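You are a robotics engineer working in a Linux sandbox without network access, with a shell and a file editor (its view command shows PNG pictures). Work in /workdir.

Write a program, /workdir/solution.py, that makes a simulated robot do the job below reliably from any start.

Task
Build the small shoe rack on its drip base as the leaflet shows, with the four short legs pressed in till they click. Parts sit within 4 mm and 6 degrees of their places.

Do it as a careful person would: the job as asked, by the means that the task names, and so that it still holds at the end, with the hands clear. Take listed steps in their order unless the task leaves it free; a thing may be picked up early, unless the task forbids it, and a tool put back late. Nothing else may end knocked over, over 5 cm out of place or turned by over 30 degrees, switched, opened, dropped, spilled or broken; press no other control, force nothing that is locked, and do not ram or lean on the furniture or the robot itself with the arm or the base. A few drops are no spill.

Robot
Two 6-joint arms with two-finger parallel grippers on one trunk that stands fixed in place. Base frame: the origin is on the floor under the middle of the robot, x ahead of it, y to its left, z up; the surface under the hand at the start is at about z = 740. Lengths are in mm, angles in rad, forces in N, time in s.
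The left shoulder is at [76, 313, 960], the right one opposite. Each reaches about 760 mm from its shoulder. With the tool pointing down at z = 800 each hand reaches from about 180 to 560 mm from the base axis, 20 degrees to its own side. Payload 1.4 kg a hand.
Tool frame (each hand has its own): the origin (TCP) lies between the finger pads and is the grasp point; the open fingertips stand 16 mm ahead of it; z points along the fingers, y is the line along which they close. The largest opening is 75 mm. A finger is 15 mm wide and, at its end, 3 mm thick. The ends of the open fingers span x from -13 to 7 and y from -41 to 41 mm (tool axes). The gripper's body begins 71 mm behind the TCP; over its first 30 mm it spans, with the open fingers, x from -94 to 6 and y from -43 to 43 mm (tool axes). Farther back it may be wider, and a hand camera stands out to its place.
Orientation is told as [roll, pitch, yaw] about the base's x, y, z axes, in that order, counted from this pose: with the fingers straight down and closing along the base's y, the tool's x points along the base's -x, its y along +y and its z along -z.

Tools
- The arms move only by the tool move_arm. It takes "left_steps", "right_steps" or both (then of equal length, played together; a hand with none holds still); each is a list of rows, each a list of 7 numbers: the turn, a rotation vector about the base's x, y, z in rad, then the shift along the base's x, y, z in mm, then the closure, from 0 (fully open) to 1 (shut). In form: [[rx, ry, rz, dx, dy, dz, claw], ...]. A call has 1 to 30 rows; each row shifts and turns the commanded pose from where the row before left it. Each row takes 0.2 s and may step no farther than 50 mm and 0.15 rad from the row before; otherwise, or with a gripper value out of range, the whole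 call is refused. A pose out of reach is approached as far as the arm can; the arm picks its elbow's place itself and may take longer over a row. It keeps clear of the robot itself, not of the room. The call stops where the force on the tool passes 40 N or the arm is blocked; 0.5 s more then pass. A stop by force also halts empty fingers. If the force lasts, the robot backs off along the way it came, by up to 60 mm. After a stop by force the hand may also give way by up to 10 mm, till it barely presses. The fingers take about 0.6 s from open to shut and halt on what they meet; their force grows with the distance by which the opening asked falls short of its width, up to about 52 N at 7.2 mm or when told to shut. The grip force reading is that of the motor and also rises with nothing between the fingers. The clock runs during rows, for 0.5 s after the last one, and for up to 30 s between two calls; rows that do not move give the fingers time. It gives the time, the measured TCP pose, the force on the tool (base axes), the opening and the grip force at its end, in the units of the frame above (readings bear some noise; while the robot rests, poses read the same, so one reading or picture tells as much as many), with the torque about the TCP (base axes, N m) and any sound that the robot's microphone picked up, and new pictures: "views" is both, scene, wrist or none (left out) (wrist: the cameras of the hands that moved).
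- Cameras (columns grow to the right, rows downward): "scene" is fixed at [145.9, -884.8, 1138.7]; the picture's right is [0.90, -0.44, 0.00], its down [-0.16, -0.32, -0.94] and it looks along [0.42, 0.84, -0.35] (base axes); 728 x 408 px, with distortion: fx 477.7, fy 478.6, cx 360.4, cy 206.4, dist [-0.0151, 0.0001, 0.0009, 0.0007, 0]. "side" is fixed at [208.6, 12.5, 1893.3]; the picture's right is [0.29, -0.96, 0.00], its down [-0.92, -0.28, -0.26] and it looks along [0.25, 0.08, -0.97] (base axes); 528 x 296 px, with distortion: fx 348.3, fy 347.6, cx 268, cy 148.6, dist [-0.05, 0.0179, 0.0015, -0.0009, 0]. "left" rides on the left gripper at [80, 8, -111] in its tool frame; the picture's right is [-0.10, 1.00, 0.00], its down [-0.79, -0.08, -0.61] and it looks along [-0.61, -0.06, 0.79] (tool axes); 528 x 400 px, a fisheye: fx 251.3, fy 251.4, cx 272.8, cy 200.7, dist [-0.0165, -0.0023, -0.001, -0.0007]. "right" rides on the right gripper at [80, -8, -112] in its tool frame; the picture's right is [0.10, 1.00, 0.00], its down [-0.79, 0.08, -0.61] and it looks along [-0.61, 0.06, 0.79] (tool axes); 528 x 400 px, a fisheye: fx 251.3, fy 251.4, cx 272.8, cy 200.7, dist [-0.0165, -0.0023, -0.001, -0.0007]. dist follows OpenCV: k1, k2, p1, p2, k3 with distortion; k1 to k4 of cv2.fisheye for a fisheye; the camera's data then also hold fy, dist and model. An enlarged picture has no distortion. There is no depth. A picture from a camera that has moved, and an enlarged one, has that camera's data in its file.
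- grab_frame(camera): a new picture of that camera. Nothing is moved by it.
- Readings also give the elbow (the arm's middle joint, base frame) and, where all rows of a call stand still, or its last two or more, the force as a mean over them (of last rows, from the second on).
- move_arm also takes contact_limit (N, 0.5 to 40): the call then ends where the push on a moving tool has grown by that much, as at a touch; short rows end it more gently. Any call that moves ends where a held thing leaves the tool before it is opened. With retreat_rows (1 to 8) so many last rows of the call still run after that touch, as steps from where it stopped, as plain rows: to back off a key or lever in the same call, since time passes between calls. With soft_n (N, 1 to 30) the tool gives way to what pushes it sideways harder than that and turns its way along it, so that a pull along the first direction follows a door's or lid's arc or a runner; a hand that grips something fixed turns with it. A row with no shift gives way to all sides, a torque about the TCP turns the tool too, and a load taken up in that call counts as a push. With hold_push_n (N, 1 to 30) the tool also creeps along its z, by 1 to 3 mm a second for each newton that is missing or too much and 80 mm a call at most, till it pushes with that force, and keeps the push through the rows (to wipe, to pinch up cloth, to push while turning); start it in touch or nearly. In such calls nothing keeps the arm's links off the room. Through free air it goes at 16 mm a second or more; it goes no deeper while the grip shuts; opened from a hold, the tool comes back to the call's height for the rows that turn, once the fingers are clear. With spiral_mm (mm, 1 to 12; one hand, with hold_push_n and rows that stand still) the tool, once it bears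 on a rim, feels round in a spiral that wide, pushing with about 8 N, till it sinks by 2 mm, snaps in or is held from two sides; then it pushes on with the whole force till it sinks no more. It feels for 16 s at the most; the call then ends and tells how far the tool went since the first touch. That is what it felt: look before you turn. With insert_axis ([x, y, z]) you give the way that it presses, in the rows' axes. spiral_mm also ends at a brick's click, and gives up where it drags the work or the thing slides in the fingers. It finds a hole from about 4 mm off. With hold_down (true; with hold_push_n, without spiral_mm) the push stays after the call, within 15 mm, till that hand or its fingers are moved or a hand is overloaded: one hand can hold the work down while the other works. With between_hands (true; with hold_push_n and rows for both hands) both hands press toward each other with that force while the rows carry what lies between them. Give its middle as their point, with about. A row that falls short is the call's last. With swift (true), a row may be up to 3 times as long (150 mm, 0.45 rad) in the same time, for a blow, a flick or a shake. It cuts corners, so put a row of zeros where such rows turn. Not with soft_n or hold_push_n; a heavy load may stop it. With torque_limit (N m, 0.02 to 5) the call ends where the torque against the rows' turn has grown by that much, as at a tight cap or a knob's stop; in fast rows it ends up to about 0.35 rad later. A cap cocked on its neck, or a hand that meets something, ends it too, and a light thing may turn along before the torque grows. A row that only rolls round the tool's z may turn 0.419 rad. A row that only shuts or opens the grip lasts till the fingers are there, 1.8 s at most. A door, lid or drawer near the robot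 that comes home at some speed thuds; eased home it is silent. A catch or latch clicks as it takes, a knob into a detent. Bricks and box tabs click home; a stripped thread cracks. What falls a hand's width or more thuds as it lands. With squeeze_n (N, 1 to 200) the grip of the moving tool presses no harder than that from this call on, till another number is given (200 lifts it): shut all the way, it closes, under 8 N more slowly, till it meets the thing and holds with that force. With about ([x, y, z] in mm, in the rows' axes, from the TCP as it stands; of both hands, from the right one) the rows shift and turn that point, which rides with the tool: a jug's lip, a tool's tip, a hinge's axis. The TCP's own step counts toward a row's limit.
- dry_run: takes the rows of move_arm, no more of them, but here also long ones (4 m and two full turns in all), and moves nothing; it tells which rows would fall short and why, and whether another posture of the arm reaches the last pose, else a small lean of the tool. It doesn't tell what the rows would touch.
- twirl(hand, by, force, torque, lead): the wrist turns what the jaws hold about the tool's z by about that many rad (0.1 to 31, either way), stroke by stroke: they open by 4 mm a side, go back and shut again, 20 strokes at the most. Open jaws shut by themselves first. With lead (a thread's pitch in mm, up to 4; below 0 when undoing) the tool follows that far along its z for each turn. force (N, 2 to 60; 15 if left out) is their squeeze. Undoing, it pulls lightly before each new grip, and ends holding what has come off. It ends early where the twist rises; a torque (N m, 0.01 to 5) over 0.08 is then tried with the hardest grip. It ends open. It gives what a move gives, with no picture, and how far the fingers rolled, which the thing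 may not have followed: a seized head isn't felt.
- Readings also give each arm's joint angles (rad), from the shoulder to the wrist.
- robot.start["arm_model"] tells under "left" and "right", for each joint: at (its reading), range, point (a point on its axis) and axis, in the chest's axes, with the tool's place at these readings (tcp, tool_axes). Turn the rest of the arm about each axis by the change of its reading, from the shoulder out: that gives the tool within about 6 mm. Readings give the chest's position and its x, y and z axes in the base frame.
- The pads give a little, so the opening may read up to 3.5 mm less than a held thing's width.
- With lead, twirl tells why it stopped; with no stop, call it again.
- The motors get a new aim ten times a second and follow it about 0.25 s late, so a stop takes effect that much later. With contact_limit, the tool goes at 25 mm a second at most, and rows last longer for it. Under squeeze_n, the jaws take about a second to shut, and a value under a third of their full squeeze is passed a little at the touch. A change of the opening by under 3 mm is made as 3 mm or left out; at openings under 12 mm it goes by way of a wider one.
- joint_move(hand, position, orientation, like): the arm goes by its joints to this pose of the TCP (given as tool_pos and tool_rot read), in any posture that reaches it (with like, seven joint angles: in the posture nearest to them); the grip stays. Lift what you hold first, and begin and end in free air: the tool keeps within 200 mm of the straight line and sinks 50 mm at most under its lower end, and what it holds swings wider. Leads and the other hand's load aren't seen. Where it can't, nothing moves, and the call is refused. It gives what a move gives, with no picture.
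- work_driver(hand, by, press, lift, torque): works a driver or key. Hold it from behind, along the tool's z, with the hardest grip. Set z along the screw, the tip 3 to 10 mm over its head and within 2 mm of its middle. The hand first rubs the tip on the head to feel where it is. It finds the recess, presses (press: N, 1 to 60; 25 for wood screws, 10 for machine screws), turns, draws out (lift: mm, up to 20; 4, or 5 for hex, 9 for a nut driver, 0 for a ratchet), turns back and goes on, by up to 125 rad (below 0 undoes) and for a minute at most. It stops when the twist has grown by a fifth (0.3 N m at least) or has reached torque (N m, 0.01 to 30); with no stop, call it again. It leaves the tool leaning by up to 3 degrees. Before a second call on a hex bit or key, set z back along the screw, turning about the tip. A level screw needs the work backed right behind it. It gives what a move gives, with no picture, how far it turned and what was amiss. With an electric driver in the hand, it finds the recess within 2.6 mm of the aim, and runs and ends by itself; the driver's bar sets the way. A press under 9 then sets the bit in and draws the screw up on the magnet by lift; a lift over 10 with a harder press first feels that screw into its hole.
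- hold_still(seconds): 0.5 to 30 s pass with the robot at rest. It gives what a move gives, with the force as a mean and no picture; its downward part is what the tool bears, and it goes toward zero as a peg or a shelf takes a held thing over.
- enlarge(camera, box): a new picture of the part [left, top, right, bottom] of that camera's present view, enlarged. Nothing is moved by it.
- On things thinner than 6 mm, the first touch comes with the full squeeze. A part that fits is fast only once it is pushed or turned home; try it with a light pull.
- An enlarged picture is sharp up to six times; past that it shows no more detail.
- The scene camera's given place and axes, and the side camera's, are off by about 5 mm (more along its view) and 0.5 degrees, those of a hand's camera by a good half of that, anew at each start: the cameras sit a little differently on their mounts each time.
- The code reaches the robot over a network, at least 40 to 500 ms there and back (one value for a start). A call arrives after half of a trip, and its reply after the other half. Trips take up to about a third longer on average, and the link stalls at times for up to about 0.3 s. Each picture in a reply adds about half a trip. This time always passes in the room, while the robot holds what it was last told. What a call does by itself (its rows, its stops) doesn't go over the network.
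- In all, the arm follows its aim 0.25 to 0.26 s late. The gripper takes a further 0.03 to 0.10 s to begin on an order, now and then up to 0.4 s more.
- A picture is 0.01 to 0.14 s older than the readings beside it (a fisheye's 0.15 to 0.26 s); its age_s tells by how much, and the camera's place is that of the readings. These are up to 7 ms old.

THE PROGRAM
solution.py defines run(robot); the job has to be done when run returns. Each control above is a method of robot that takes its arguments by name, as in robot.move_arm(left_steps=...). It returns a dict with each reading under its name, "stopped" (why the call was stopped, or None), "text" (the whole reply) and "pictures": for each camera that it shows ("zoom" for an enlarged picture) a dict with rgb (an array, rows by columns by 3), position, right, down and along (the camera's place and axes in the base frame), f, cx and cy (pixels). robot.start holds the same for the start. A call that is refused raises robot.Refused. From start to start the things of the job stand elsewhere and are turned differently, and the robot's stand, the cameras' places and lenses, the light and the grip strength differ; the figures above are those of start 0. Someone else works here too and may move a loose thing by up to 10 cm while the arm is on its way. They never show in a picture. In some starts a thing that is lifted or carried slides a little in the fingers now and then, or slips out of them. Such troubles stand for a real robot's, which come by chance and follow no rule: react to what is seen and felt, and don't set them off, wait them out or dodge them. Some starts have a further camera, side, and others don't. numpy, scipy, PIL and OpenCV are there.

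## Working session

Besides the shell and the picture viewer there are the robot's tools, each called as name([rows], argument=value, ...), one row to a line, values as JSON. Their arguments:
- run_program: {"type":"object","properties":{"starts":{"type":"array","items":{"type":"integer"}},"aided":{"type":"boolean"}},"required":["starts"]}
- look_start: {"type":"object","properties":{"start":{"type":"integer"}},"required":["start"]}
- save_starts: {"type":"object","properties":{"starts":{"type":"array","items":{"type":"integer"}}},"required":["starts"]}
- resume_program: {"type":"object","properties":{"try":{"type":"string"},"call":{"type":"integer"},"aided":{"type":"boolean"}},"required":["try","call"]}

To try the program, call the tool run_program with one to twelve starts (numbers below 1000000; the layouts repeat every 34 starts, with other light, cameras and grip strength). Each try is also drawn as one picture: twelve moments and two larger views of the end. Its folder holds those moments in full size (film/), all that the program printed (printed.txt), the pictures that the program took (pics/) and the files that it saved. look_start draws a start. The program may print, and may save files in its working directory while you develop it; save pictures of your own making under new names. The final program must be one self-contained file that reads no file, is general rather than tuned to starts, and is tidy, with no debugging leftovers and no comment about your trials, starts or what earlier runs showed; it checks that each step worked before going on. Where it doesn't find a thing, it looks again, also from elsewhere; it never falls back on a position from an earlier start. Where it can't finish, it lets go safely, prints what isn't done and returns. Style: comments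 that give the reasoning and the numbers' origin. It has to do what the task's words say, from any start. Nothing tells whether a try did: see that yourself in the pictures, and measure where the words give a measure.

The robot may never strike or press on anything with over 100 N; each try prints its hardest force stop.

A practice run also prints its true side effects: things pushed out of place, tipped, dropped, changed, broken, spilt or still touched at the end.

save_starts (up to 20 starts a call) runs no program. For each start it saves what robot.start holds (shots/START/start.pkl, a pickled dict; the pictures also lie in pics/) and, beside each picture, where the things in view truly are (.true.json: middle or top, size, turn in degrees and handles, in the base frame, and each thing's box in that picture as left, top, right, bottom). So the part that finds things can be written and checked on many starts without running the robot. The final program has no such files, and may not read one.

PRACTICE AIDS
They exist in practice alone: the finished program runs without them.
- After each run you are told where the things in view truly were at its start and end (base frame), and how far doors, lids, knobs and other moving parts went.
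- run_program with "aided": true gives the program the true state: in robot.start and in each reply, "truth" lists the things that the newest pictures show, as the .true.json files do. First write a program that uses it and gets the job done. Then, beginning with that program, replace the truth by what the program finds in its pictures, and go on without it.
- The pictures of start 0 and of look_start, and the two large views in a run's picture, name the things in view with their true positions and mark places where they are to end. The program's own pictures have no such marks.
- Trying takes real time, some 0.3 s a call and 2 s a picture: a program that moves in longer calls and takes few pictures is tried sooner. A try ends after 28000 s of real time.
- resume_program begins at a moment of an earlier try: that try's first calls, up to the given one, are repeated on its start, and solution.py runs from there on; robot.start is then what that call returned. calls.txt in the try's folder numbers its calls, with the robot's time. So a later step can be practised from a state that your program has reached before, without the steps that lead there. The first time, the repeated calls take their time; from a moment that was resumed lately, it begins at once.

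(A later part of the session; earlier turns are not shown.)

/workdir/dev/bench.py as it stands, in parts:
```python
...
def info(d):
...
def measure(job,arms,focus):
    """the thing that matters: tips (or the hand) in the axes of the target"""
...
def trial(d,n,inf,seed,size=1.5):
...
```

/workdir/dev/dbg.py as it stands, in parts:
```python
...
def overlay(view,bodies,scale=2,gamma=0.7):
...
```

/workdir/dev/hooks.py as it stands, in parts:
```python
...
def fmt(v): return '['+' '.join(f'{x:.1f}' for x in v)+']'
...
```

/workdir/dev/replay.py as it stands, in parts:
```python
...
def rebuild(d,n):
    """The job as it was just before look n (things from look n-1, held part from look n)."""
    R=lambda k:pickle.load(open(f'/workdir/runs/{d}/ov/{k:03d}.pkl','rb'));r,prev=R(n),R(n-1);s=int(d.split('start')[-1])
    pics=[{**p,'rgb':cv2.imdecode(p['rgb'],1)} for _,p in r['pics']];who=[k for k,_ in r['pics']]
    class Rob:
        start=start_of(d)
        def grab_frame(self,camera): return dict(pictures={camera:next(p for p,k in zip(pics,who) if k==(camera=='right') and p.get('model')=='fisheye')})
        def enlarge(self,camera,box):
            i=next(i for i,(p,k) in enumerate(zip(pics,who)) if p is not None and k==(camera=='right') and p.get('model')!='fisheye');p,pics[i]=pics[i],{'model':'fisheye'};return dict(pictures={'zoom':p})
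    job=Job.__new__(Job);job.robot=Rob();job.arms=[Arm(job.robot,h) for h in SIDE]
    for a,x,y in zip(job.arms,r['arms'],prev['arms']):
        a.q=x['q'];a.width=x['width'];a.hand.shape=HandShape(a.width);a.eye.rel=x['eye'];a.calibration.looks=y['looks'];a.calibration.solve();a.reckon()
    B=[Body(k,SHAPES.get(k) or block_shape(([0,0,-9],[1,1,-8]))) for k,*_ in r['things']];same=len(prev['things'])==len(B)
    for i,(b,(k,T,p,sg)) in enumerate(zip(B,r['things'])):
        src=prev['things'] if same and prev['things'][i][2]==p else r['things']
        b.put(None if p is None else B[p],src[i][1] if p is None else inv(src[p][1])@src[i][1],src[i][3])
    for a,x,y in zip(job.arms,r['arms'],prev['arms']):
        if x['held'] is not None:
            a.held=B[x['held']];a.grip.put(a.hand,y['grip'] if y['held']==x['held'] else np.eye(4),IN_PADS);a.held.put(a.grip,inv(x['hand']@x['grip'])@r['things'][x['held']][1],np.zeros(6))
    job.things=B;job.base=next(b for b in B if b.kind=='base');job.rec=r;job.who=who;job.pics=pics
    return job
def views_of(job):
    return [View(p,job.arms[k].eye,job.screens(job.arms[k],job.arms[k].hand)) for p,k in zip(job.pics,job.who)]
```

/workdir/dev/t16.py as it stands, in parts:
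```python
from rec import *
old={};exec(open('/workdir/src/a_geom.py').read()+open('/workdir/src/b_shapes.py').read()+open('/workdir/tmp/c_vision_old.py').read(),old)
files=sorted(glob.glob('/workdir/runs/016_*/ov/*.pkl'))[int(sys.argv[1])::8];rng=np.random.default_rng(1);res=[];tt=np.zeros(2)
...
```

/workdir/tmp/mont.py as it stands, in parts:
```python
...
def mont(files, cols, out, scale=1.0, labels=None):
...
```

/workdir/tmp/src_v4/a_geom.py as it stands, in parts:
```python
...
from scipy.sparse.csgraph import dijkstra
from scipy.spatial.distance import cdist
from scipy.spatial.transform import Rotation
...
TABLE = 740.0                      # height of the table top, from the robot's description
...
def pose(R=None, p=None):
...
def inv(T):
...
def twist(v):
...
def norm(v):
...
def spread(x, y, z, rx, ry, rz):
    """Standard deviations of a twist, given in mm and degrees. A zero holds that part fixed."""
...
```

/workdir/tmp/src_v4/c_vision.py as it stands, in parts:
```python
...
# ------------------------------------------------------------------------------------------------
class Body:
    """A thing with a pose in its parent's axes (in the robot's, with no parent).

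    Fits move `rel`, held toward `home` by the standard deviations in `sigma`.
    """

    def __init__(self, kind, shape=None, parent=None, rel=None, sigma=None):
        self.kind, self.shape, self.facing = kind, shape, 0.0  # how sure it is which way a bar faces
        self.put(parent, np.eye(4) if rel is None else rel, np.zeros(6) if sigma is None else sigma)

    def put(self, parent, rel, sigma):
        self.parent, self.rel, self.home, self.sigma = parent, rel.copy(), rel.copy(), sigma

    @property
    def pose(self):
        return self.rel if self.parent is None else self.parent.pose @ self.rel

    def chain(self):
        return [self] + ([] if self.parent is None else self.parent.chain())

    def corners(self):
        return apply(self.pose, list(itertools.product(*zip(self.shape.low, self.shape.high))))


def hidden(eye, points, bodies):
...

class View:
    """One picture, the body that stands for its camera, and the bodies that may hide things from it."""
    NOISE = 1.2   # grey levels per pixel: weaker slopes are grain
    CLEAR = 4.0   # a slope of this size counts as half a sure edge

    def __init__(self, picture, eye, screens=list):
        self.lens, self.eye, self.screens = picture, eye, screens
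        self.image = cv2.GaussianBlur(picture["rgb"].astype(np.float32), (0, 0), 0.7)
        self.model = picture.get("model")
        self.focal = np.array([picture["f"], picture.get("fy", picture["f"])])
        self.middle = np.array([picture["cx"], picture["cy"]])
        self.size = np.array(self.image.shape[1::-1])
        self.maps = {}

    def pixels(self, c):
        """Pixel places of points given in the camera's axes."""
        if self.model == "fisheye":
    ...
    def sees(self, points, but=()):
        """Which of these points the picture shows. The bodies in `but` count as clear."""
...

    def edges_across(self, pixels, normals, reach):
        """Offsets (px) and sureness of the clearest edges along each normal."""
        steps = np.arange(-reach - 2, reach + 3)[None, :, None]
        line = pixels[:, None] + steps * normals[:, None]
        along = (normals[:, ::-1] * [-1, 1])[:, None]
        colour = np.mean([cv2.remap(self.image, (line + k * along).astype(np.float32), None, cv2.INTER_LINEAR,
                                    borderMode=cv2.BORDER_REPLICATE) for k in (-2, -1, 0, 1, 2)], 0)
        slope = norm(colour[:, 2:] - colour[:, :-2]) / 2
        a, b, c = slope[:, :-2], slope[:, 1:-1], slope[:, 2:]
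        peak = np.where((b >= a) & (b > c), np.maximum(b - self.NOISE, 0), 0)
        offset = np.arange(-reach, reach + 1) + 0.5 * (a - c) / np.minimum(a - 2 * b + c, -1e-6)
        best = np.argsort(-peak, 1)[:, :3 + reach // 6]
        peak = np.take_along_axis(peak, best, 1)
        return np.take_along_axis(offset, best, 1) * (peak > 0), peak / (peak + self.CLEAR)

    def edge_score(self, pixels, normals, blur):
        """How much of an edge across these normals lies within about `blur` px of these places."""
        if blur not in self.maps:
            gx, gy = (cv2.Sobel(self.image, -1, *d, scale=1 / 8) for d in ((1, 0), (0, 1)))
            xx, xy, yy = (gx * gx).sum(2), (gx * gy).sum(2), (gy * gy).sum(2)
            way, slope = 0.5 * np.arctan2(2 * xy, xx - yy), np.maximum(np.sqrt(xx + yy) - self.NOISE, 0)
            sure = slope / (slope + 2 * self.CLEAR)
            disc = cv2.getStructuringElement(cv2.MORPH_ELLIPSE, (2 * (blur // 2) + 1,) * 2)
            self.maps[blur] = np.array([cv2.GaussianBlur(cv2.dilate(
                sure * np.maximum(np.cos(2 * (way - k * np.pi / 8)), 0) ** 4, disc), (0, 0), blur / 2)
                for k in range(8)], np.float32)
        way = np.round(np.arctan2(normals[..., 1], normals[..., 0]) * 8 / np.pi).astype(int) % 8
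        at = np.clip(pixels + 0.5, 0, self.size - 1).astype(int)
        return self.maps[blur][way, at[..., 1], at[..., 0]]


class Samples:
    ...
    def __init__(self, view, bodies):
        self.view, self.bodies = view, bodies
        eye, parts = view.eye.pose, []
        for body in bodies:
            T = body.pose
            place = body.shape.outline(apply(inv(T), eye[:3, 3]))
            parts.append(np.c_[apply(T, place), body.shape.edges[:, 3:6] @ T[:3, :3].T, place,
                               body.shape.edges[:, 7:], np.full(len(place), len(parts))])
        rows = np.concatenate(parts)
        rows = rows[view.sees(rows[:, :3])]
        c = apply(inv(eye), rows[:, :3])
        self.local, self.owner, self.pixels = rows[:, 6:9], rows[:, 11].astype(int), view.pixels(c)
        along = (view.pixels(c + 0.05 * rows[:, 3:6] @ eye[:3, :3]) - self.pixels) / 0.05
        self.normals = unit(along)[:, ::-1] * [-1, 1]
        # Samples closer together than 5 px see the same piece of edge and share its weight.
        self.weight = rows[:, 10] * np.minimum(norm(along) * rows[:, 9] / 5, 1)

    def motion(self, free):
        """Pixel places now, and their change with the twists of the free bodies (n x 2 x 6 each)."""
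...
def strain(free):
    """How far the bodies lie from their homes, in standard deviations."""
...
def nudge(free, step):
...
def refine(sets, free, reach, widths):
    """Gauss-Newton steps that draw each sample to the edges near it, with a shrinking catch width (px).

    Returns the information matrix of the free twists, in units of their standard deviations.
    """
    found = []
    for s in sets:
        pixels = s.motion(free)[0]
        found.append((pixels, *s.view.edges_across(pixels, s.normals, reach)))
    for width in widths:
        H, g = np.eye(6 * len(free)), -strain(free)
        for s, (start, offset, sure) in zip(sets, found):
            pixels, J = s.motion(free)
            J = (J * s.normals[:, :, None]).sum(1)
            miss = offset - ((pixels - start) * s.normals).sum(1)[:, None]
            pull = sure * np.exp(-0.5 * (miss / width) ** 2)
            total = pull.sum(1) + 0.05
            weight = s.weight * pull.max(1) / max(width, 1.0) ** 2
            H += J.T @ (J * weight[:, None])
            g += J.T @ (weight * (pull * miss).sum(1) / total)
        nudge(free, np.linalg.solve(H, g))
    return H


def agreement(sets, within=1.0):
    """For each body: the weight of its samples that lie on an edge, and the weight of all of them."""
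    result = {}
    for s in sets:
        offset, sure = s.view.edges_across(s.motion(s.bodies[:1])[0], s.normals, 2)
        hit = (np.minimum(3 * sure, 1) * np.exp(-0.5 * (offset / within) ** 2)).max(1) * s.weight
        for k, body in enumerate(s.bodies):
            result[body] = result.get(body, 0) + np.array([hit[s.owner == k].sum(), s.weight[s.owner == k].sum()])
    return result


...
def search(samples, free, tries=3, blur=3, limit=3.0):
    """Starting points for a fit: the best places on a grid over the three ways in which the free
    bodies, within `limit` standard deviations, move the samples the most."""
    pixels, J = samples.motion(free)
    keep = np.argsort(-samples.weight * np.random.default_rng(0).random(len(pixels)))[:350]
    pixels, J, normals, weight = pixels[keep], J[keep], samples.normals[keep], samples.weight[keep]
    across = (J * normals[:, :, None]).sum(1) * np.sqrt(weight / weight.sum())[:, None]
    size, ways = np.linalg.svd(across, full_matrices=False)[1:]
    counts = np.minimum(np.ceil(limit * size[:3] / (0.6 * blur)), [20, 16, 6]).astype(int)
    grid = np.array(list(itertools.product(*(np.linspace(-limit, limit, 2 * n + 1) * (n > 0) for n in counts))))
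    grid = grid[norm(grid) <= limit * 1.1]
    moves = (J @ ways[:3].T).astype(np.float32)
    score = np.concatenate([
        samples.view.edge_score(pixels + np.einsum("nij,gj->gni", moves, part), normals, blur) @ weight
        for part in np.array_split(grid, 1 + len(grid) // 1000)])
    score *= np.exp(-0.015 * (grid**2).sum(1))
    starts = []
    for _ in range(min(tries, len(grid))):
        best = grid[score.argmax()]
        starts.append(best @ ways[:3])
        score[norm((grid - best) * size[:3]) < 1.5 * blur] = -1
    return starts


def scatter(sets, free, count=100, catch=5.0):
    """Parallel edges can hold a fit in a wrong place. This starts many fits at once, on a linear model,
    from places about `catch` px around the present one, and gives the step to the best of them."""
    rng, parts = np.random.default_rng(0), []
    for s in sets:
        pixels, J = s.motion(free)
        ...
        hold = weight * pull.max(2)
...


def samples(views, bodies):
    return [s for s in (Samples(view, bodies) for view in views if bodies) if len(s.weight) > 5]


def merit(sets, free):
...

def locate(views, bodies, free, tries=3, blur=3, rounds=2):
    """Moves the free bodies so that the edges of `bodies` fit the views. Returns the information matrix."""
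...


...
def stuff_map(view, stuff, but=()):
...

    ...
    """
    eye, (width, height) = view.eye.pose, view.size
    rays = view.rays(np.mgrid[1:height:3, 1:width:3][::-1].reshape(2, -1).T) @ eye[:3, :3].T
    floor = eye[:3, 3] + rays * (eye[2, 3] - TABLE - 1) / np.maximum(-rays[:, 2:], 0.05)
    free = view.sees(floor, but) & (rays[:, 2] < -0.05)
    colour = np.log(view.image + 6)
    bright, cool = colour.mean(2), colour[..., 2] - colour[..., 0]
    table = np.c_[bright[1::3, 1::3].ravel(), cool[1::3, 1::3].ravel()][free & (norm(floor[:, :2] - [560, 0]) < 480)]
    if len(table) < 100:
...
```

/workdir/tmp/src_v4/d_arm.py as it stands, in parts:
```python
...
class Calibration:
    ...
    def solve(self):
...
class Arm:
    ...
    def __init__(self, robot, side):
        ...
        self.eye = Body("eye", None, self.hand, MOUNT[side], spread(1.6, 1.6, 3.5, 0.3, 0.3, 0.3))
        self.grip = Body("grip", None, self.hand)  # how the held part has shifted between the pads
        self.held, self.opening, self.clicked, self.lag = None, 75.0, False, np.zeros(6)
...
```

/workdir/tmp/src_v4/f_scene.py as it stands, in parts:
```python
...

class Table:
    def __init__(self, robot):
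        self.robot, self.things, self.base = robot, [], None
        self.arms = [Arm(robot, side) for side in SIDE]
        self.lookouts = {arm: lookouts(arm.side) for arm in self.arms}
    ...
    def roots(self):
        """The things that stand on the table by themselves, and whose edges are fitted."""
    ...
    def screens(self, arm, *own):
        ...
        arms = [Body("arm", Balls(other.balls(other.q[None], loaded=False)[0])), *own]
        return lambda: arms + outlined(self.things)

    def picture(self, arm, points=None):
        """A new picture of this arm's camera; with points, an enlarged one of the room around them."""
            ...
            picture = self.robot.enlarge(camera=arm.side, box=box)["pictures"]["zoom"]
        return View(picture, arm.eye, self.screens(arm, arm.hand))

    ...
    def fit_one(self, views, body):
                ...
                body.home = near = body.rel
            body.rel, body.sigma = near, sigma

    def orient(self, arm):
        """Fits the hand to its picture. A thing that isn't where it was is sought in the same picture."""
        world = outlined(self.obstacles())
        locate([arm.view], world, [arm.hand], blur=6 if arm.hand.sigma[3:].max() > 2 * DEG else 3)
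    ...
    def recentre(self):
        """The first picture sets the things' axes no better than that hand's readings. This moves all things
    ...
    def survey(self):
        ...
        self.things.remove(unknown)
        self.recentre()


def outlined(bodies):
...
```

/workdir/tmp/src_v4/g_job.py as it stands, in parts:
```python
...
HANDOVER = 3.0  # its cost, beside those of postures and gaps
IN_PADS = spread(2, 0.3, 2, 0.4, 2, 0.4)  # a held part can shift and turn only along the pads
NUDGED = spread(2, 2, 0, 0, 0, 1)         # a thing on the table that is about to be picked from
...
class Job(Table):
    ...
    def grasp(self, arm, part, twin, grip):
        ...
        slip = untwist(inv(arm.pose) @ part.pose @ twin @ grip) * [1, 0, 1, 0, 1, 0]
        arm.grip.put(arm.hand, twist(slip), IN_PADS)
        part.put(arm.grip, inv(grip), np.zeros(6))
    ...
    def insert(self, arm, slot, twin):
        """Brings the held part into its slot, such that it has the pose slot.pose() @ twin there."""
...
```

```bash
cd /workdir && python3 - <<'E'
s=open('src/c_vision.py').read()
def rep(a,b,cnt=1):
    global s
    assert s.count(a)>=1,a
    s=s.replace(a,b) if cnt==0 else s.replace(a,b,cnt)
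rep('''class View:
    """One picture, the body that stands for its camera, and the bodies that may hide things from it."""
    NOISE = 1.2   # grey levels per pixel: weaker slopes are grain
    CLEAR = 4.0   # a slope of this size counts as half a sure edge

    def __init__(self, picture, eye, screens=list):
        self.lens, self.eye, self.screens = picture, eye, screens
        self.image = cv2.GaussianBlur(picture["rgb"].astype(np.float32), (0, 0), 0.7)
''','''def ramp(x, zero, one):
    return np.clip((x - zero) / (one - zero), 0, 1)


def tones(image):
    """Brightness and coolness (blue over red) of each pixel, as logarithms: light and colour cast only add to them."""
    colour = np.log(image + 6)
    return colour.mean(2), colour[..., 2] - colour[..., 0]


def wood_tones(picture):
    """The tones of the table in a camera. It is 0.45 warmer than the gripper, which fills the picture's foot."""
    bright, cool = tones(cv2.blur(picture["rgb"].astype(np.float32), (3, 3)))
    black, neutral = (np.median(tone[345:398, 225:320]) for tone in (bright, cool))
    wood = bright[(cool < neutral - 0.35) & (bright > black)]
    return np.median(wood) if len(wood) > 3000 else black + 0.8, neutral - 0.45


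class View:
    """One picture, the body that stands for its camera, the bodies that may hide things from it, and the
    outline (a convex hull) of the part of the table on which all things are known."""
    NOISE = 1.2   # grey levels per pixel: weaker slopes are the camera's noise
    GRAIN = 3.0   # and on wood, so much more is its grain
    CLEAR = 4.0   # a slope of this size counts as half a sure edge

    def __init__(self, picture, eye, screens=list, known=None):
        self.lens, self.eye, self.screens, self.known = picture, eye, screens, known
        self.image = cv2.GaussianBlur(picture["rgb"].astype(np.float32), (0, 0), 0.7)
        self.bright, self.cool = (tone - np.float32(wood) for tone, wood in zip(tones(self.image), eye.wood))
        # +1 on wood, -1 on all else. Shade takes up to 0.6 from the wood's brightness; black parts lie 1.1 below.
        self.wood = np.minimum(2 * ramp(self.cool, 0.28, 0.12), 2 * ramp(self.bright, -1.0, -0.6)) - 1
''')
a=s.index('    def edges_across');b=s.index('    def edge_score')
s=s[:a]+'''    def table_points(self, pixels):
        """Where the pixels' rays meet the table top, or else points far out along them."""
        eye = self.eye.pose
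        rays = self.rays(pixels) @ eye[:3, :3].T
        return eye[:3, 3] + rays * (eye[2, 3] - TABLE - 1) / np.maximum(-rays[:, 2:], 0.02)

    def expected(self, pixels):
        """+1 where the bare table should show, -1 where a thing that can't look like wood should, else 0."""
        points, screens = self.table_points(pixels), self.screens()
        plain = [b for b in screens if b.kind in ("base", "bar", "handle", "card")]
        sure = ~hidden(self.eye.pose[:3, 3], points, [b for b in screens if b not in plain])
        result = np.zeros(len(points))
        if self.known is not None:
            result[sure] = (np.c_[points[sure, :2], np.ones(sure.sum())] @ self.known.T).max(1) < 30
        result[np.flatnonzero(sure)[hidden(self.eye.pose[:3, 3], points[sure], plain)]] = -1
        return result

    def edges_across(self, pixels, normals, sides, reach):
        """Offsets (px) and sureness of the clearest edges along each normal that have the expected stuff on
        their two sides, and for each whole offset how much the stuff there is at odds with that."""
        steps = np.arange(-reach - 3, reach + 4)[None, :, None]
        line = (pixels[:, None] + steps * normals[:, None]).astype(np.float32)
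        along = (normals[:, ::-1] * [-1, 1])[:, None].astype(np.float32)
        colour = sum(cv2.remap(self.image, line + k * along, None, cv2.INTER_LINEAR, borderMode=cv2.BORDER_REPLICATE)
                     for k in (-2, -1, 0, 1, 2)) / 5
        wood = cv2.remap(self.wood, line, None, cv2.INTER_LINEAR)
        odds = np.maximum(np.maximum(-sides[:, :1] * wood[:, :-6], -sides[:, 1:] * wood[:, 6:]), 0)
        slope = norm(colour[:, 3:-1] - colour[:, 1:-3]) / 2
        a, b, c = slope[:, :-2], slope[:, 1:-1], slope[:, 2:]
        noise = self.NOISE + self.GRAIN * np.maximum(np.minimum(wood[:, :-6], wood[:, 6:]), 0)
        peak = np.where((b >= a) & (b > c), np.maximum(b - noise, 0), 0)
        sure = peak / (peak + self.CLEAR) * (1 - 0.85 * odds)
        offset = np.arange(-reach, reach + 1) + 0.5 * (a - c) / np.minimum(a - 2 * b + c, -1e-6)
        best = np.argsort(-sure, 1)[:, :3 + reach // 5]
        sure = np.take_along_axis(sure, best, 1)
        return np.take_along_axis(offset, best, 1) * (sure > 0), sure, odds

'''+s[b:]
rep('''    def edge_score(self, pixels, normals, blur):
        """How much of an edge across these normals lies within about `blur` px of these places."""''','''    def edge_score(self, pixels, normals, sides, blur):
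        """How much of an edge across these normals, with these sides, lies within about `blur` px of these places."""''')
rep('''            way, slope = 0.5 * np.arctan2(2 * xy, xx - yy), np.maximum(np.sqrt(xx + yy) - self.NOISE, 0)
''','''            noise = self.NOISE + self.GRAIN * np.maximum(cv2.erode(self.wood, np.ones((5, 5))), 0)
            way, slope = 0.5 * np.arctan2(2 * xy, xx - yy), np.maximum(np.sqrt(xx + yy) - noise, 0)
''')
rep('''        at = np.clip(pixels + 0.5, 0, self.size - 1).astype(int)
        return self.maps[blur][way, at[..., 1], at[..., 0]]
''','''        at, *beside = (np.clip(pixels + 0.5 + k * normals, 0, self.size - 1).astype(int) for k in (0, -4, 4))
        odds = np.maximum(*(-side * self.wood[p[..., 1], p[..., 0]] for side, p in zip(sides.T, beside)))
        return self.maps[blur][way, at[..., 1], at[..., 0]] - 0.4 * np.maximum(odds, 0)
''')
rep('''        # Samples closer together than 5 px see the same piece of edge and share its weight.
        self.weight = rows[:, 10] * np.minimum(norm(along) * rows[:, 9] / 5, 1)
''','''        self.sides = view.expected((self.pixels[:, None] + [[-3], [3]] * self.normals[:, None]).reshape(-1, 2)).reshape(-1, 2)
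        # Samples closer together than 5 px see the same piece of edge and share its weight. Amid many edges,
        # meeting one says less.
        crowd = np.minimum(3 * self.edges(self.pixels, 15)[1], 1).sum(1) if len(rows) else 1
        self.weight = rows[:, 10] * np.minimum(norm(along) * rows[:, 9] / 5, 1) / np.maximum(crowd / 2.5, 1)

    def edges(self, pixels, reach, keep=slice(None)):
        return self.view.edges_across(pixels[keep], self.normals[keep], self.sides[keep], reach)
''')
rep("found.append((pixels, *s.view.edges_across(pixels, s.normals, reach)))","found.append((pixels, *s.edges(pixels, reach)[:2]))")
rep('''        offset, sure = s.view.edges_across(s.motion(s.bodies[:1])[0], s.normals, 2)
        hit = (np.minimum(3 * sure, 1) * np.exp(-0.5 * (offset / within) ** 2)).max(1) * s.weight
''','''        offset, sure, odds = s.edges(s.motion(s.bodies[:1])[0], 2)
        hit = ((np.minimum(3 * sure, 1) * np.exp(-0.5 * (offset / within) ** 2)).max(1) - ODDS * odds[:, 2]) * s.weight
''')
rep("pixels, J, normals, weight = pixels[keep], J[keep], samples.normals[keep], samples.weight[keep]","pixels, J, normals, sides, weight = (part[keep] for part in (pixels, J, samples.normals, samples.sides, samples.weight))")
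rep('moves, part), normals, blur) @ weight','moves, part), normals, sides, blur) @ weight')
rep("    score *= np.exp(-0.015 * (grid**2).sum(1))","    score -= 0.015 * (grid**2).sum(1) * abs(score.max())")
rep("1.5 * blur] = -1","1.5 * blur] = -np.inf")
a=s.index('def scatter');b=s.index('def samples(')
s=s[:a]+'''def scatter(sets, free, catch, keep_best, count=160, reach=30):
    """Parallel edges can hold a fit in a wrong place. This starts many fits at once, on a linear model,
    from places about `catch` px around the present one, and gives the steps to the best few results."""
    rng, parts = np.random.default_rng(0), []
    for s in sets:
        pixels, J = s.motion(free)
        keep = np.argsort(-s.weight * rng.random(len(pixels)))[:300]
        parts.append(((J * s.normals[:, :, None]).sum(1)[keep], *s.edges(pixels, reach, keep),
                      s.weight[keep] * s.weight.sum() / s.weight[keep].sum()))
    J, offset, sure, odds, weight = (np.concatenate(part).astype(np.float32) for part in zip(*parts))
    now, one, rows = strain(free), np.eye(6 * len(free)), np.arange(len(J))
    scale = J.T @ (J * weight[:, None]) / weight.sum()
    room = np.linalg.inv(one / 1.8**2 + scale / catch**2)
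    steps = rng.normal(size=(count, len(one))) @ np.linalg.cholesky(room).T * np.linspace(0, 1, count)[:, None] ** 0.3
    for width in (0.8 * catch, 0.6 * catch, 2.2, 1.6, 1.2, 1.0, 1.0, None):
        moves = (steps @ J.T).astype(np.float32)
        miss = offset - moves[..., None]
        pull = np.minimum(3 * sure, 1) * np.exp(-0.5 * (miss / (width or 1.0)) ** 2)
        hold = weight * pull.max(2)
        if width:
            g = (hold * (pull * miss).sum(2) / (pull.sum(2) + 0.05)) @ J / width**2 - now - steps
            steps = steps + np.linalg.solve(one + (J.T * hold[:, None]) @ J / width**2, g[..., None])[..., 0]
    clash = odds[rows, np.clip(moves + reach + 0.5, 0, 2 * reach).astype(int)] @ weight
    score, best = hold.sum(1) - ODDS * clash - ((now + steps) ** 2).sum(1), []
    while len(best) < keep_best and np.isfinite(score).any():
        best.append(steps[score.argmax()])
        score[(((steps - best[-1]) @ scale) * (steps - best[-1])).sum(1) < 1.0] = -np.inf
    return best


'''+s[b:]
a=s.index('def locate');b=s.index('# -----',a)
s=s[:a]+'''def take_best(sets, free, steps, reach, widths):
    """Fits the free bodies from each of these starting steps, and leaves them at the best result."""
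    begin, results = [b.rel for b in free], []
    for step in steps:
        nudge(free, step)
        refine(sets, free, reach, widths)
        results.append((merit(sets, free), [b.rel for b in free]))
        for body, rel in zip(free, begin):
            body.rel = rel
    for body, rel in zip(free, max(results, key=lambda r: r[0])[1]):
        body.rel = rel


def locate(views, bodies, free, tries=3, blur=3, rounds=1):
    """Moves the free bodies so that the edges of `bodies` fit the views. Returns the information matrix."""
    seen, stay = samples(views, bodies), [np.zeros(6 * len(free))]
    if seen and tries:
        starts = [start for s in seen if s.weight.sum() > 0.2 * max(s.weight.sum() for s in seen)
                  for start in search(s, free, tries, blur)]
        take_best(seen, free, stay + starts + scatter(seen, free, 3 * blur, 2), 2 * blur + 1,
                  (blur, 0.8 * blur, 0.6 * blur, 0.4 * blur, 1.0))
        seen = samples(views, bodies)
    for _ in range(rounds if seen else 0):
        take_best(seen, free, stay + scatter(seen, free, 5, 2), 4, (1.5, 1.2, 1.0))
    return refine(seen, free, 3, (1.2, 1.0, 0.8, 0.8))


'''+s[b:]
rep('''class Body:
    """A thing with a pose''','''ODDS = 0.7  # what a sample with the wrong stuff beside it costs; one on an edge earns 1


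class Body:
    """A thing with a pose''')
rep('''    eye, (width, height) = view.eye.pose, view.size
    rays = view.rays(np.mgrid[1:height:3, 1:width:3][::-1].reshape(2, -1).T) @ eye[:3, :3].T
    floor = eye[:3, 3] + rays * (eye[2, 3] - TABLE - 1) / np.maximum(-rays[:, 2:], 0.05)
    free = view.sees(floor, but) & (rays[:, 2] < -0.05)
    colour = np.log(view.image + 6)
    bright, cool = colour.mean(2), colour[..., 2] - colour[..., 0]
''','''    (width, height), bright, cool = view.size, view.bright, view.cool
    floor = view.table_points(np.mgrid[1:height:3, 1:width:3][::-1].reshape(2, -1).T)
    free = view.sees(floor, but) & (floor[:, 2] < TABLE + 2)
''')
open('src/c_vision.py','w').write(s)

s=open('src/d_arm.py').read()
rep('''        self.grip = Body("grip"''','''        self.eye.wood = wood_tones(robot.start["pictures"][side])
        self.grip = Body("grip"''')
open('src/d_arm.py','w').write(s)
s=open('src/f_scene.py').read()
rep('''        return lambda: arms + outlined(self.things)
''','''        return lambda: arms + [b for b in self.things if b.kind not in ("rest", "unknown")]

    def known(self):
        """The lines (a, b, c: a x + b y + c < 0 inside) around all things, once all are found."""
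        if self.surveyed:
            return ConvexHull(np.concatenate([b.corners()[:, :2] for b in self.roots()])).equations
''')
rep("return View(picture, arm.eye, self.screens(arm, arm.hand))","return View(picture, arm.eye, self.screens(arm, arm.hand), self.known())")
rep("class Table:\n","class Table:\n    surveyed = False\n\n")
rep("        self.recentre()\n","        self.recentre()\n        self.surveyed = True\n")
open('src/f_scene.py','w').write(s)
s=open('src/a_geom.py').read()
rep("from scipy.spatial.distance","from scipy.spatial import ConvexHull\nfrom scipy.spatial.distance")
open('src/a_geom.py','w').write(s)
s=open('dev/replay.py').read()
rep("job.things=B;","job.things=B;job.surveyed=True;")
rep("job.screens(job.arms[k],job.arms[k].hand))","job.screens(job.arms[k],job.arms[k].hand),job.known())")
open('dev/replay.py','w').write(s)
E
cat > dev/t36.py <<'E'
from bench import *
d='024_start'+sys.argv[1];n=int(sys.argv[2]);inf=info(d);ims=[]
for seed in map(int,sys.argv[3:]):
    t0=time.time();job,arms,focus,sh=trial(d,n,inf,seed)
    print(seed,measure(job,arms,focus).round(1).tolist(),{b.kind:round(float(sh.get(b,-1)),2) for b in focus+[job.base]+[a.held for a in job.arms if a.held]},[fmt(way(a.hand.home,a.pose)*D6) for a in arms],f'{time.time()-t0:.1f}s')
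    for v in job.views: print('     ',{f'{b.kind}':f'{h:.0f}/{t:.0f}' for b,(h,t) in agreement(samples([v],outlined(job.things))).items() if t>4 and (b in focus or b is job.base or b.parent and b.parent.kind=='grip')})
    ims+=[cv2.resize(overlay(v,job.things,1.25),(660,500)) for v in job.views]
mont(ims,len(job.views) if len(job.views)>1 else 3,'/workdir/tmp/a.png')
E
export OMP_NUM_THREADS=1 OPENBLAS_NUM_THREADS=1; python3 dev/t36.py 25 16 0 1 2;  python3 dev/t36.py 15 28 0 1 2
```

```text
0 [[-147.0, -70.2, 29.4]] {'base': 0.73, 'leg': 0.71} ['[1.2 4.5 -7.7 0.7 0.1 0.2]', '[3.1 -1.2 2.2 0.2 0.6 0.0]'] 2.6s
      {'base': '42/64', 'leg': '18/24'}
      {'base': '49/62', 'leg': '8/12'}
      {'base': '68/93', 'leg': '18/26'}
1 [[-147.1, -70.2, 29.3]] {'base': 0.73, 'leg': 0.74} ['[-7.9 6.1 -7.7 1.4 -1.6 0.3]', '[-4.9 -4.8 -1.8 0.5 2.5 1.0]'] 2.6s
      {'base': '43/64', 'leg': '19/24'}
      {'base': '48/62', 'leg': '8/12'}
      {'base': '69/93', 'leg': '18/25'}
2 [[-147.0, -70.2, 29.3]] {'base': 0.72, 'leg': 0.74} ['[-6.8 7.6 -13.3 2.9 0.7 0.4]', '[-1.9 0.4 5.6 1.0 1.8 0.1]'] 3.5s
      {'base': '41/64', 'leg': '18/22'}
      {'base': '49/62', 'leg': '8/12'}
      {'base': '68/93', 'leg': '18/25'}
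0 [[-2.0, -41.7, 66.9], [2.4, 39.3, 52.5]] {'bar': 0.75, 'base': 0.58, 'rod': 0.62} ['[-1.1 2.8 2.5 -0.0 0.0 -0.0]', '[-2.0 -0.7 1.4 0.1 -0.1 0.0]'] 4.2s
      {'base': '49/61', 'rod': '16/30', 'bar': '1/6'}
      {'base': '83/114', 'bar': '72/99', 'rod': '21/34'}
      {'base': '12/48', 'bar': '110/148', 'rod': '14/24'}
      {'base': '14/52', 'rod': '24/37', 'bar': '82/103'}
1 [[-0.6, -37.4, 69.0], [1.1, 39.9, 52.1]] {'bar': 0.74, 'base': 0.58, 'rod': 0.65} ['[-2.3 4.0 -0.1 -1.9 0.1 0.9]', '[4.2 -1.4 8.7 1.7 1.9 -0.4]'] 4.4s
      {'base': '54/68', 'rod': '17/30', 'bar': '1/7'}
      {'base': '84/114', 'bar': '72/99', 'rod': '22/35'}
      {'base': '11/47', 'bar': '110/148', 'rod': '17/23'}
      {'base': '14/52', 'rod': '24/36', 'bar': '81/103'}
2 [[-2.1, -38.5, 68.5], [2.5, 39.3, 52.5]] {'bar': 0.75, 'base': 0.58, 'rod': 0.62} ['[3.8 4.0 -0.6 -0.3 -1.7 -0.7]', '[-5.6 -4.5 3.2 0.3 0.1 0.6]'] 4.0s
      {'base': '51/65', 'rod': '16/28', 'bar': '1/6'}
      {'base': '83/114', 'bar': '72/100', 'rod': '21/34'}
      {'base': '12/47', 'bar': '109/148', 'rod': '16/24'}
      {'base': '14/52', 'rod': '23/37', 'bar': '82/103'}
```

View /workdir/tmp/a.png

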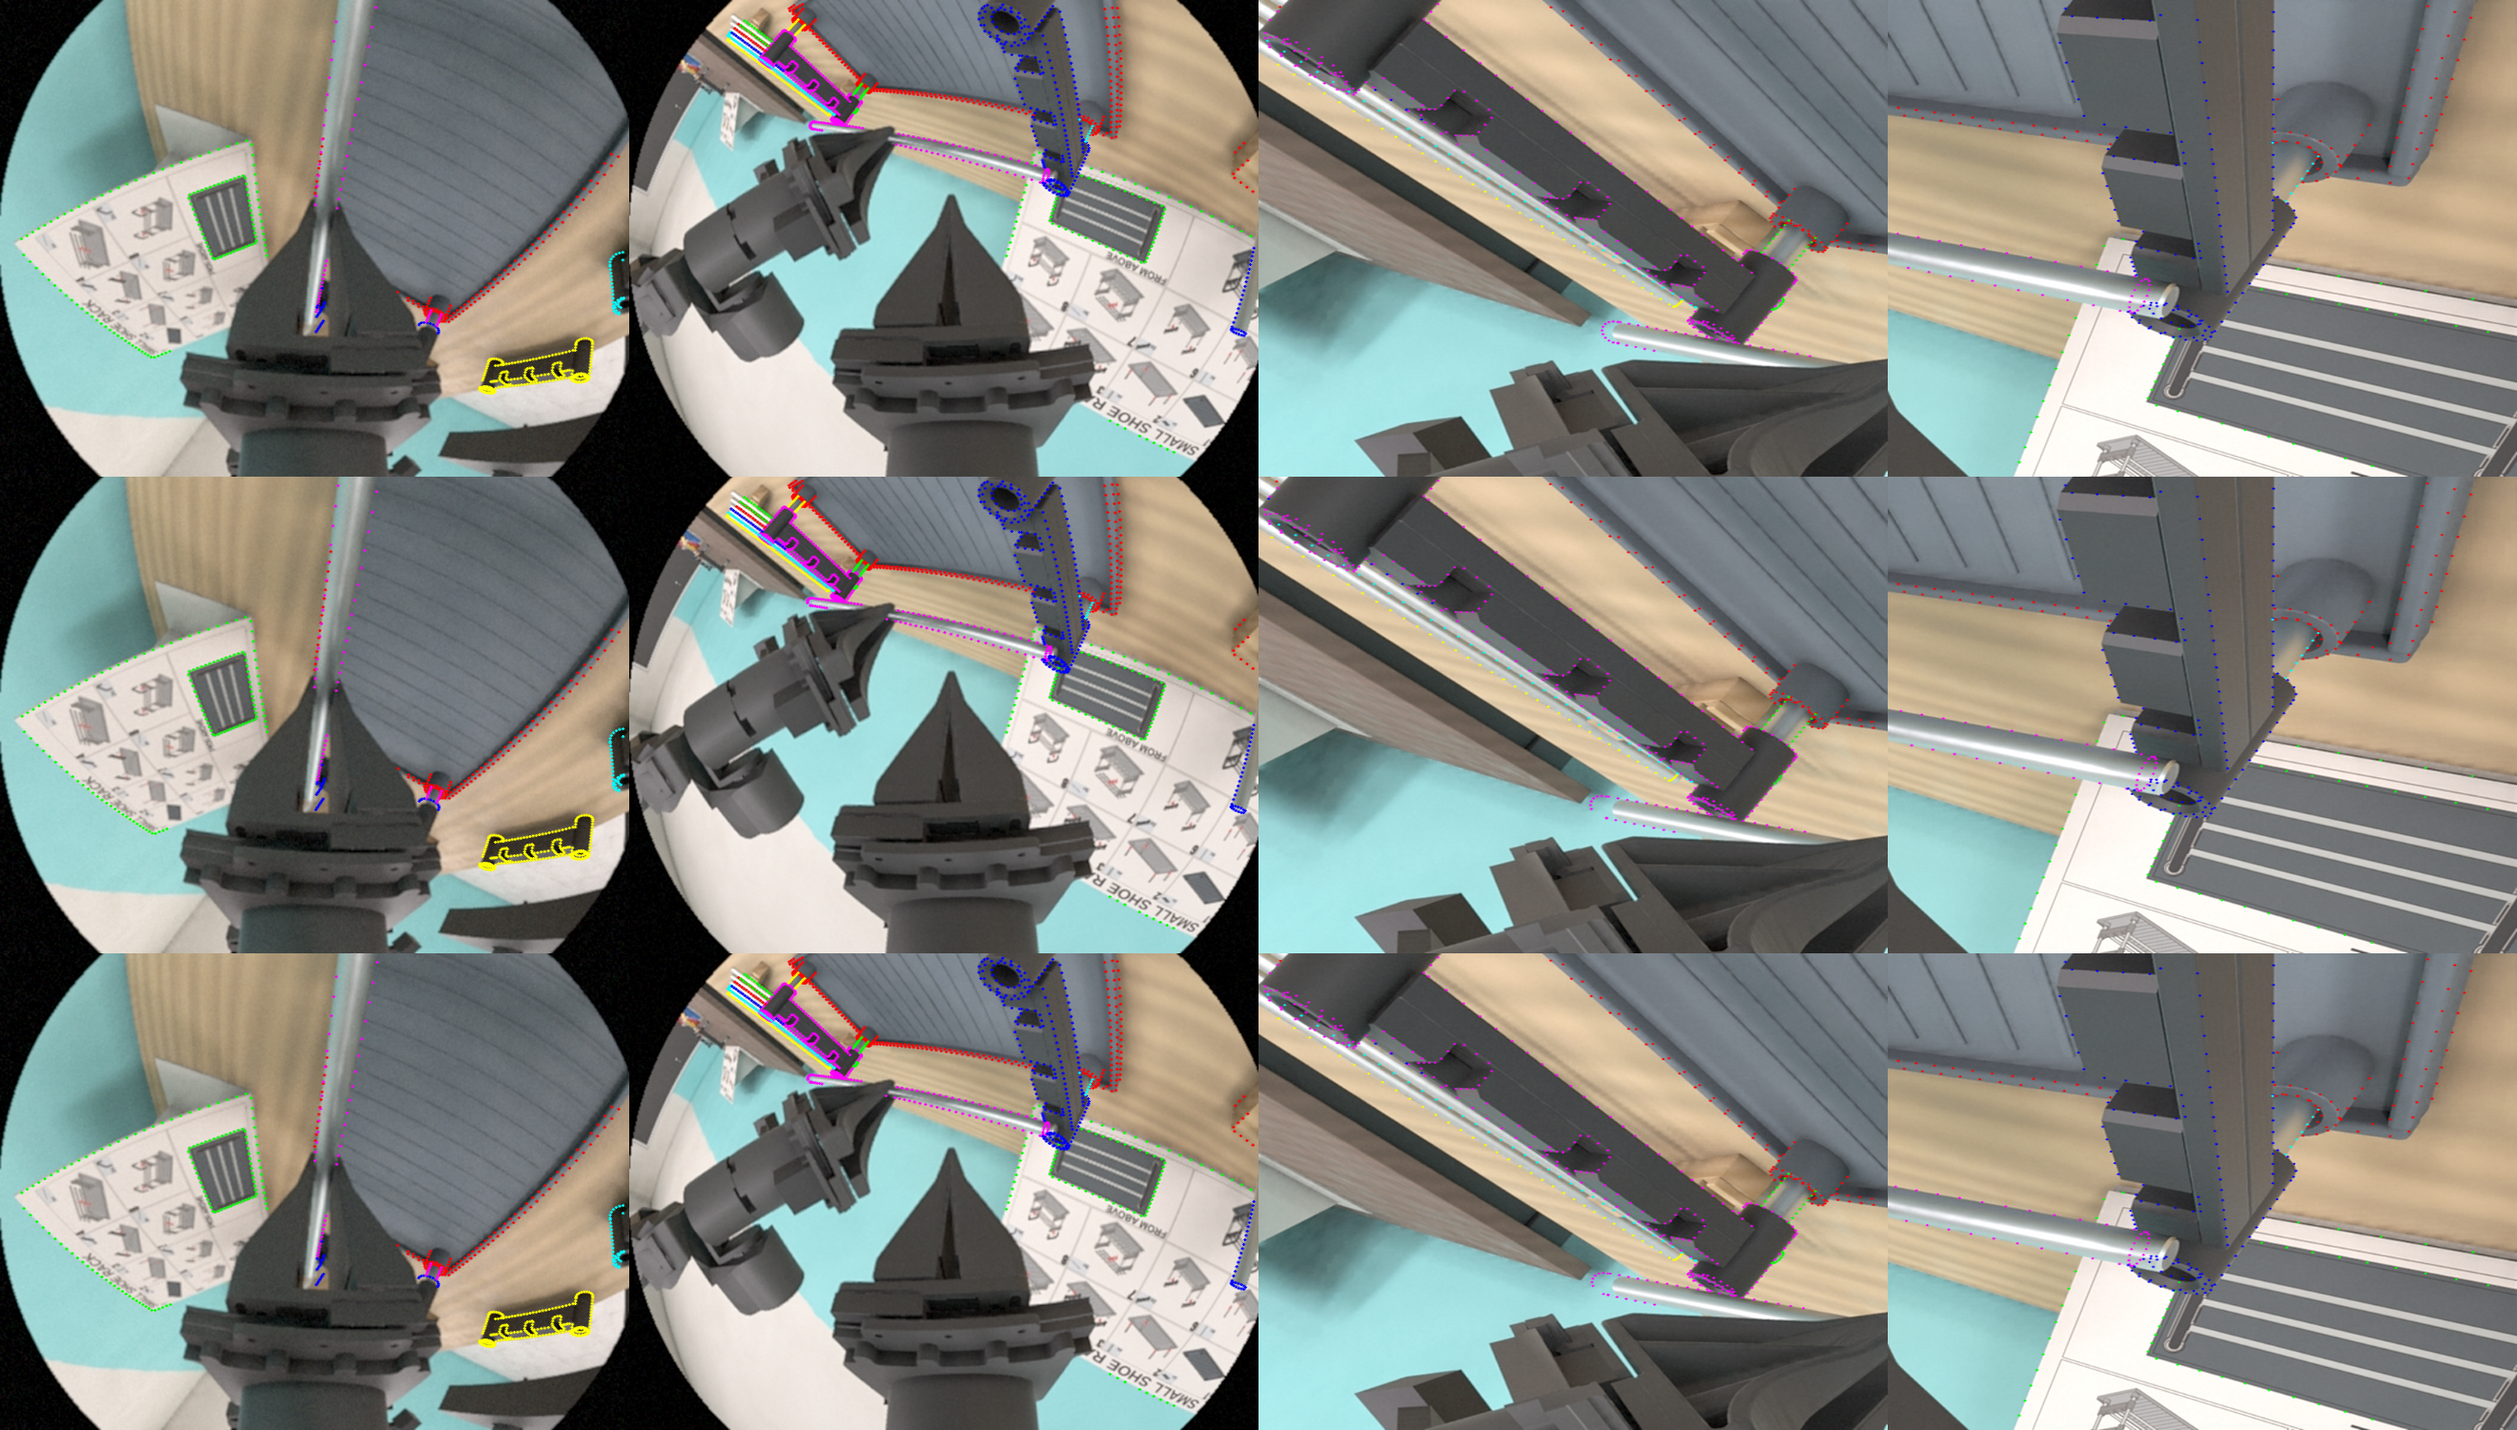

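```bash
cd /workdir && cat > tmp/ed.py <<'E'
class Ed:
    def __init__(s,f): s.f='/workdir/'+f;s.s=open(s.f).read()
    def __enter__(s): return s
    def __exit__(s,t,*a):
        if t is None: open(s.f,'w').write(s.s)
    def rep(s,a,b):
        assert s.s.count(a)==1,(s.s.count(a),a);s.s=s.s.replace(a,b)
    def between(s,a,b,new):
        i=s.s.index(a);j=s.s.index(b,i+1) if b else len(s.s);s.s=s.s[:i]+new+s.s[j:]
E
python3 - <<'E'
import sys;sys.path.insert(0,'/workdir/tmp')
from ed import Ed
with Ed('src/f_scene.py') as e:
    e.rep('''            body.rel, body.sigma = near, sigma
''','''            body.rel, body.sigma = near, sigma
        if body.kind == "grip" and shown[0].kind == "rod":  # only its ends tell where it lies along its length
            along = np.r_[shown[0].rel[:3, 1] / body.sigma[:3], 0, 0, 0]
            take_best(samples(views, shown), [body], [d * along for d in np.arange(-15, 16, 1.5)], 4, (2.0, 1.2))
''')
with Ed('src/g_job.py') as e:
    e.rep("arm.grip.put(arm.hand, twist(slip), IN_PADS)","arm.grip.put(arm.hand, twist(slip), IN_PADS[kind == 'rod'])")
    e.rep("IN_PADS = spread(2, 0.3, 2, 0.4, 2, 0.4)","IN_PADS = spread(2, 0.3, 2, 0.4, 2, 0.4), spread(5, 0.3, 5, 0.4, 2, 0.4)")
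with Ed('dev/replay.py') as e:
    e.rep("IN_PADS)","IN_PADS[a.held.kind=='rod'])")
E
export OMP_NUM_THREADS=1 OPENBLAS_NUM_THREADS=1; python3 dev/t36.py 15 28 0 1 2 | grep -v '^  '; python3 -m cProfile -s tottime dev/t36.py 15 28 0 1 | head -40 | cut -c1-130
```

```text
0 [[3.6, -41.3, 66.9], [-3.2, 40.2, 51.7]] {'bar': 0.75, 'base': 0.58, 'rod': 0.69} ['[-1.1 2.8 2.6 -0.0 0.0 -0.1]', '[-2.1 -0.8 1.4 0.1 -0.1 0.0]'] 4.6s
1 [[-2.1, -38.1, 68.7], [2.6, 40.1, 52.1]] {'bar': 0.74, 'base': 0.58, 'rod': 0.66} ['[-2.1 3.9 0.2 -1.9 0.1 0.9]', '[4.2 -1.4 8.7 1.7 1.9 -0.4]'] 4.8s
2 [[-0.5, -42.0, 66.7], [0.9, 39.7, 52.2]] {'bar': 0.74, 'base': 0.58, 'rod': 0.65} ['[4.9 3.8 0.4 -0.6 -1.6 -0.5]', '[-5.4 -4.3 3.2 0.3 0.0 0.6]'] 4.6s
0 [[3.6, -41.3, 66.9], [-3.2, 40.2, 51.7]] {'bar': 0.75, 'base': 0.58, 'rod': 0.69} ['[-1.1 2.8 2.6 -0.0 0.0 -0.1]', '[-2.1 -0.8 1
      {'base': '49/60', 'rod': '19/29', 'bar': '1/7'}
      {'base': '83/114', 'bar': '72/98', 'rod': '23/34'}
      {'base': '13/47', 'bar': '110/148', 'rod': '15/22'}
      {'base': '14/52', 'rod': '27/35', 'bar': '80/99'}
1 [[-2.1, -38.1, 68.7], [2.6, 40.1, 52.1]] {'bar': 0.74, 'base': 0.58, 'rod': 0.66} ['[-2.1 3.9 0.2 -1.9 0.1 0.9]', '[4.2 -1.4 8.7
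      {'base': '52/66', 'rod': '17/28', 'bar': '2/7'}
      {'base': '84/114', 'bar': '72/100', 'rod': '21/34'}
      {'base': '12/47', 'bar': '110/148', 'rod': '18/24'}
      {'base': '14/52', 'rod': '24/36', 'bar': '81/103'}
         3314425 function calls (3202610 primitive calls) in 12.046 seconds

   Ordered by: internal time

   ncalls  tottime  percall  cumtime  percall filename:lineno(function)
   147508    3.221    0.000    3.221    0.000 {method 'reduce' of 'numpy.ufunc' objects}
       46    1.437    0.031    3.977    0.086 c_vision.py:284(scatter)
     8832    0.657    0.000    1.538    0.000 b_shapes.py:68(hides)
     4212    0.621    0.000    1.902    0.000 c_vision.py:191(motion)
    10560    0.564    0.000    0.564    0.000 {remap}
     1760    0.401    0.000    1.573    0.001 c_vision.py:127(edges_across)
    17428    0.309    0.000    0.624    0.000 c_vision.py:77(pixels)
       40    0.293    0.007    0.597    0.015 c_vision.py:147(edge_score)
    10560    0.279    0.000    0.757    0.000 c_vision.py:133(<genexpr>)
    48280    0.225    0.000    0.238    0.000 a_geom.py:59(apply)
     7292    0.213    0.000    0.480    0.000 numeric.py:1556(cross)
    17715    0.202    0.000    0.276    0.000 _index_tricks_impl.py:344(__getitem__)
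    42712    0.162    0.000    0.495    0.000 _linalg.py:2623(norm)
        1    0.135    0.135    0.135    0.135 {imwrite}
    12708    0.135    0.000    0.179    0.000 _polynomial_impl.py:711(polyval)
      316    0.134    0.000    2.664    0.008 c_vision.py:220(refine)
     1480    0.112    0.000    0.144    0.000 _linalg.py:382(solve)
      576    0.111    0.000    2.044    0.004 c_vision.py:32(hidden)
    43800    0.092    0.000    0.140    0.000 numeric.py:1420(normalize_axis_tuple)
      368    0.082    0.000    0.112    0.000 b_shapes.py:256(hides)
    17634    0.074    0.000    0.156    0.000 a_geom.py:55(inv)
    20171    0.074    0.000    0.265    0.000 a_geom.py:92(unit)
82072/43358    0.074    0.000    0.074    0.000 c_vision.py:21(pose)
     1834    0.071    0.000    0.230    0.000 a_geom.py:34(turn_vector)
    21876    0.063    0.000    0.231    0.000 numeric.py:1482(moveaxis)
```

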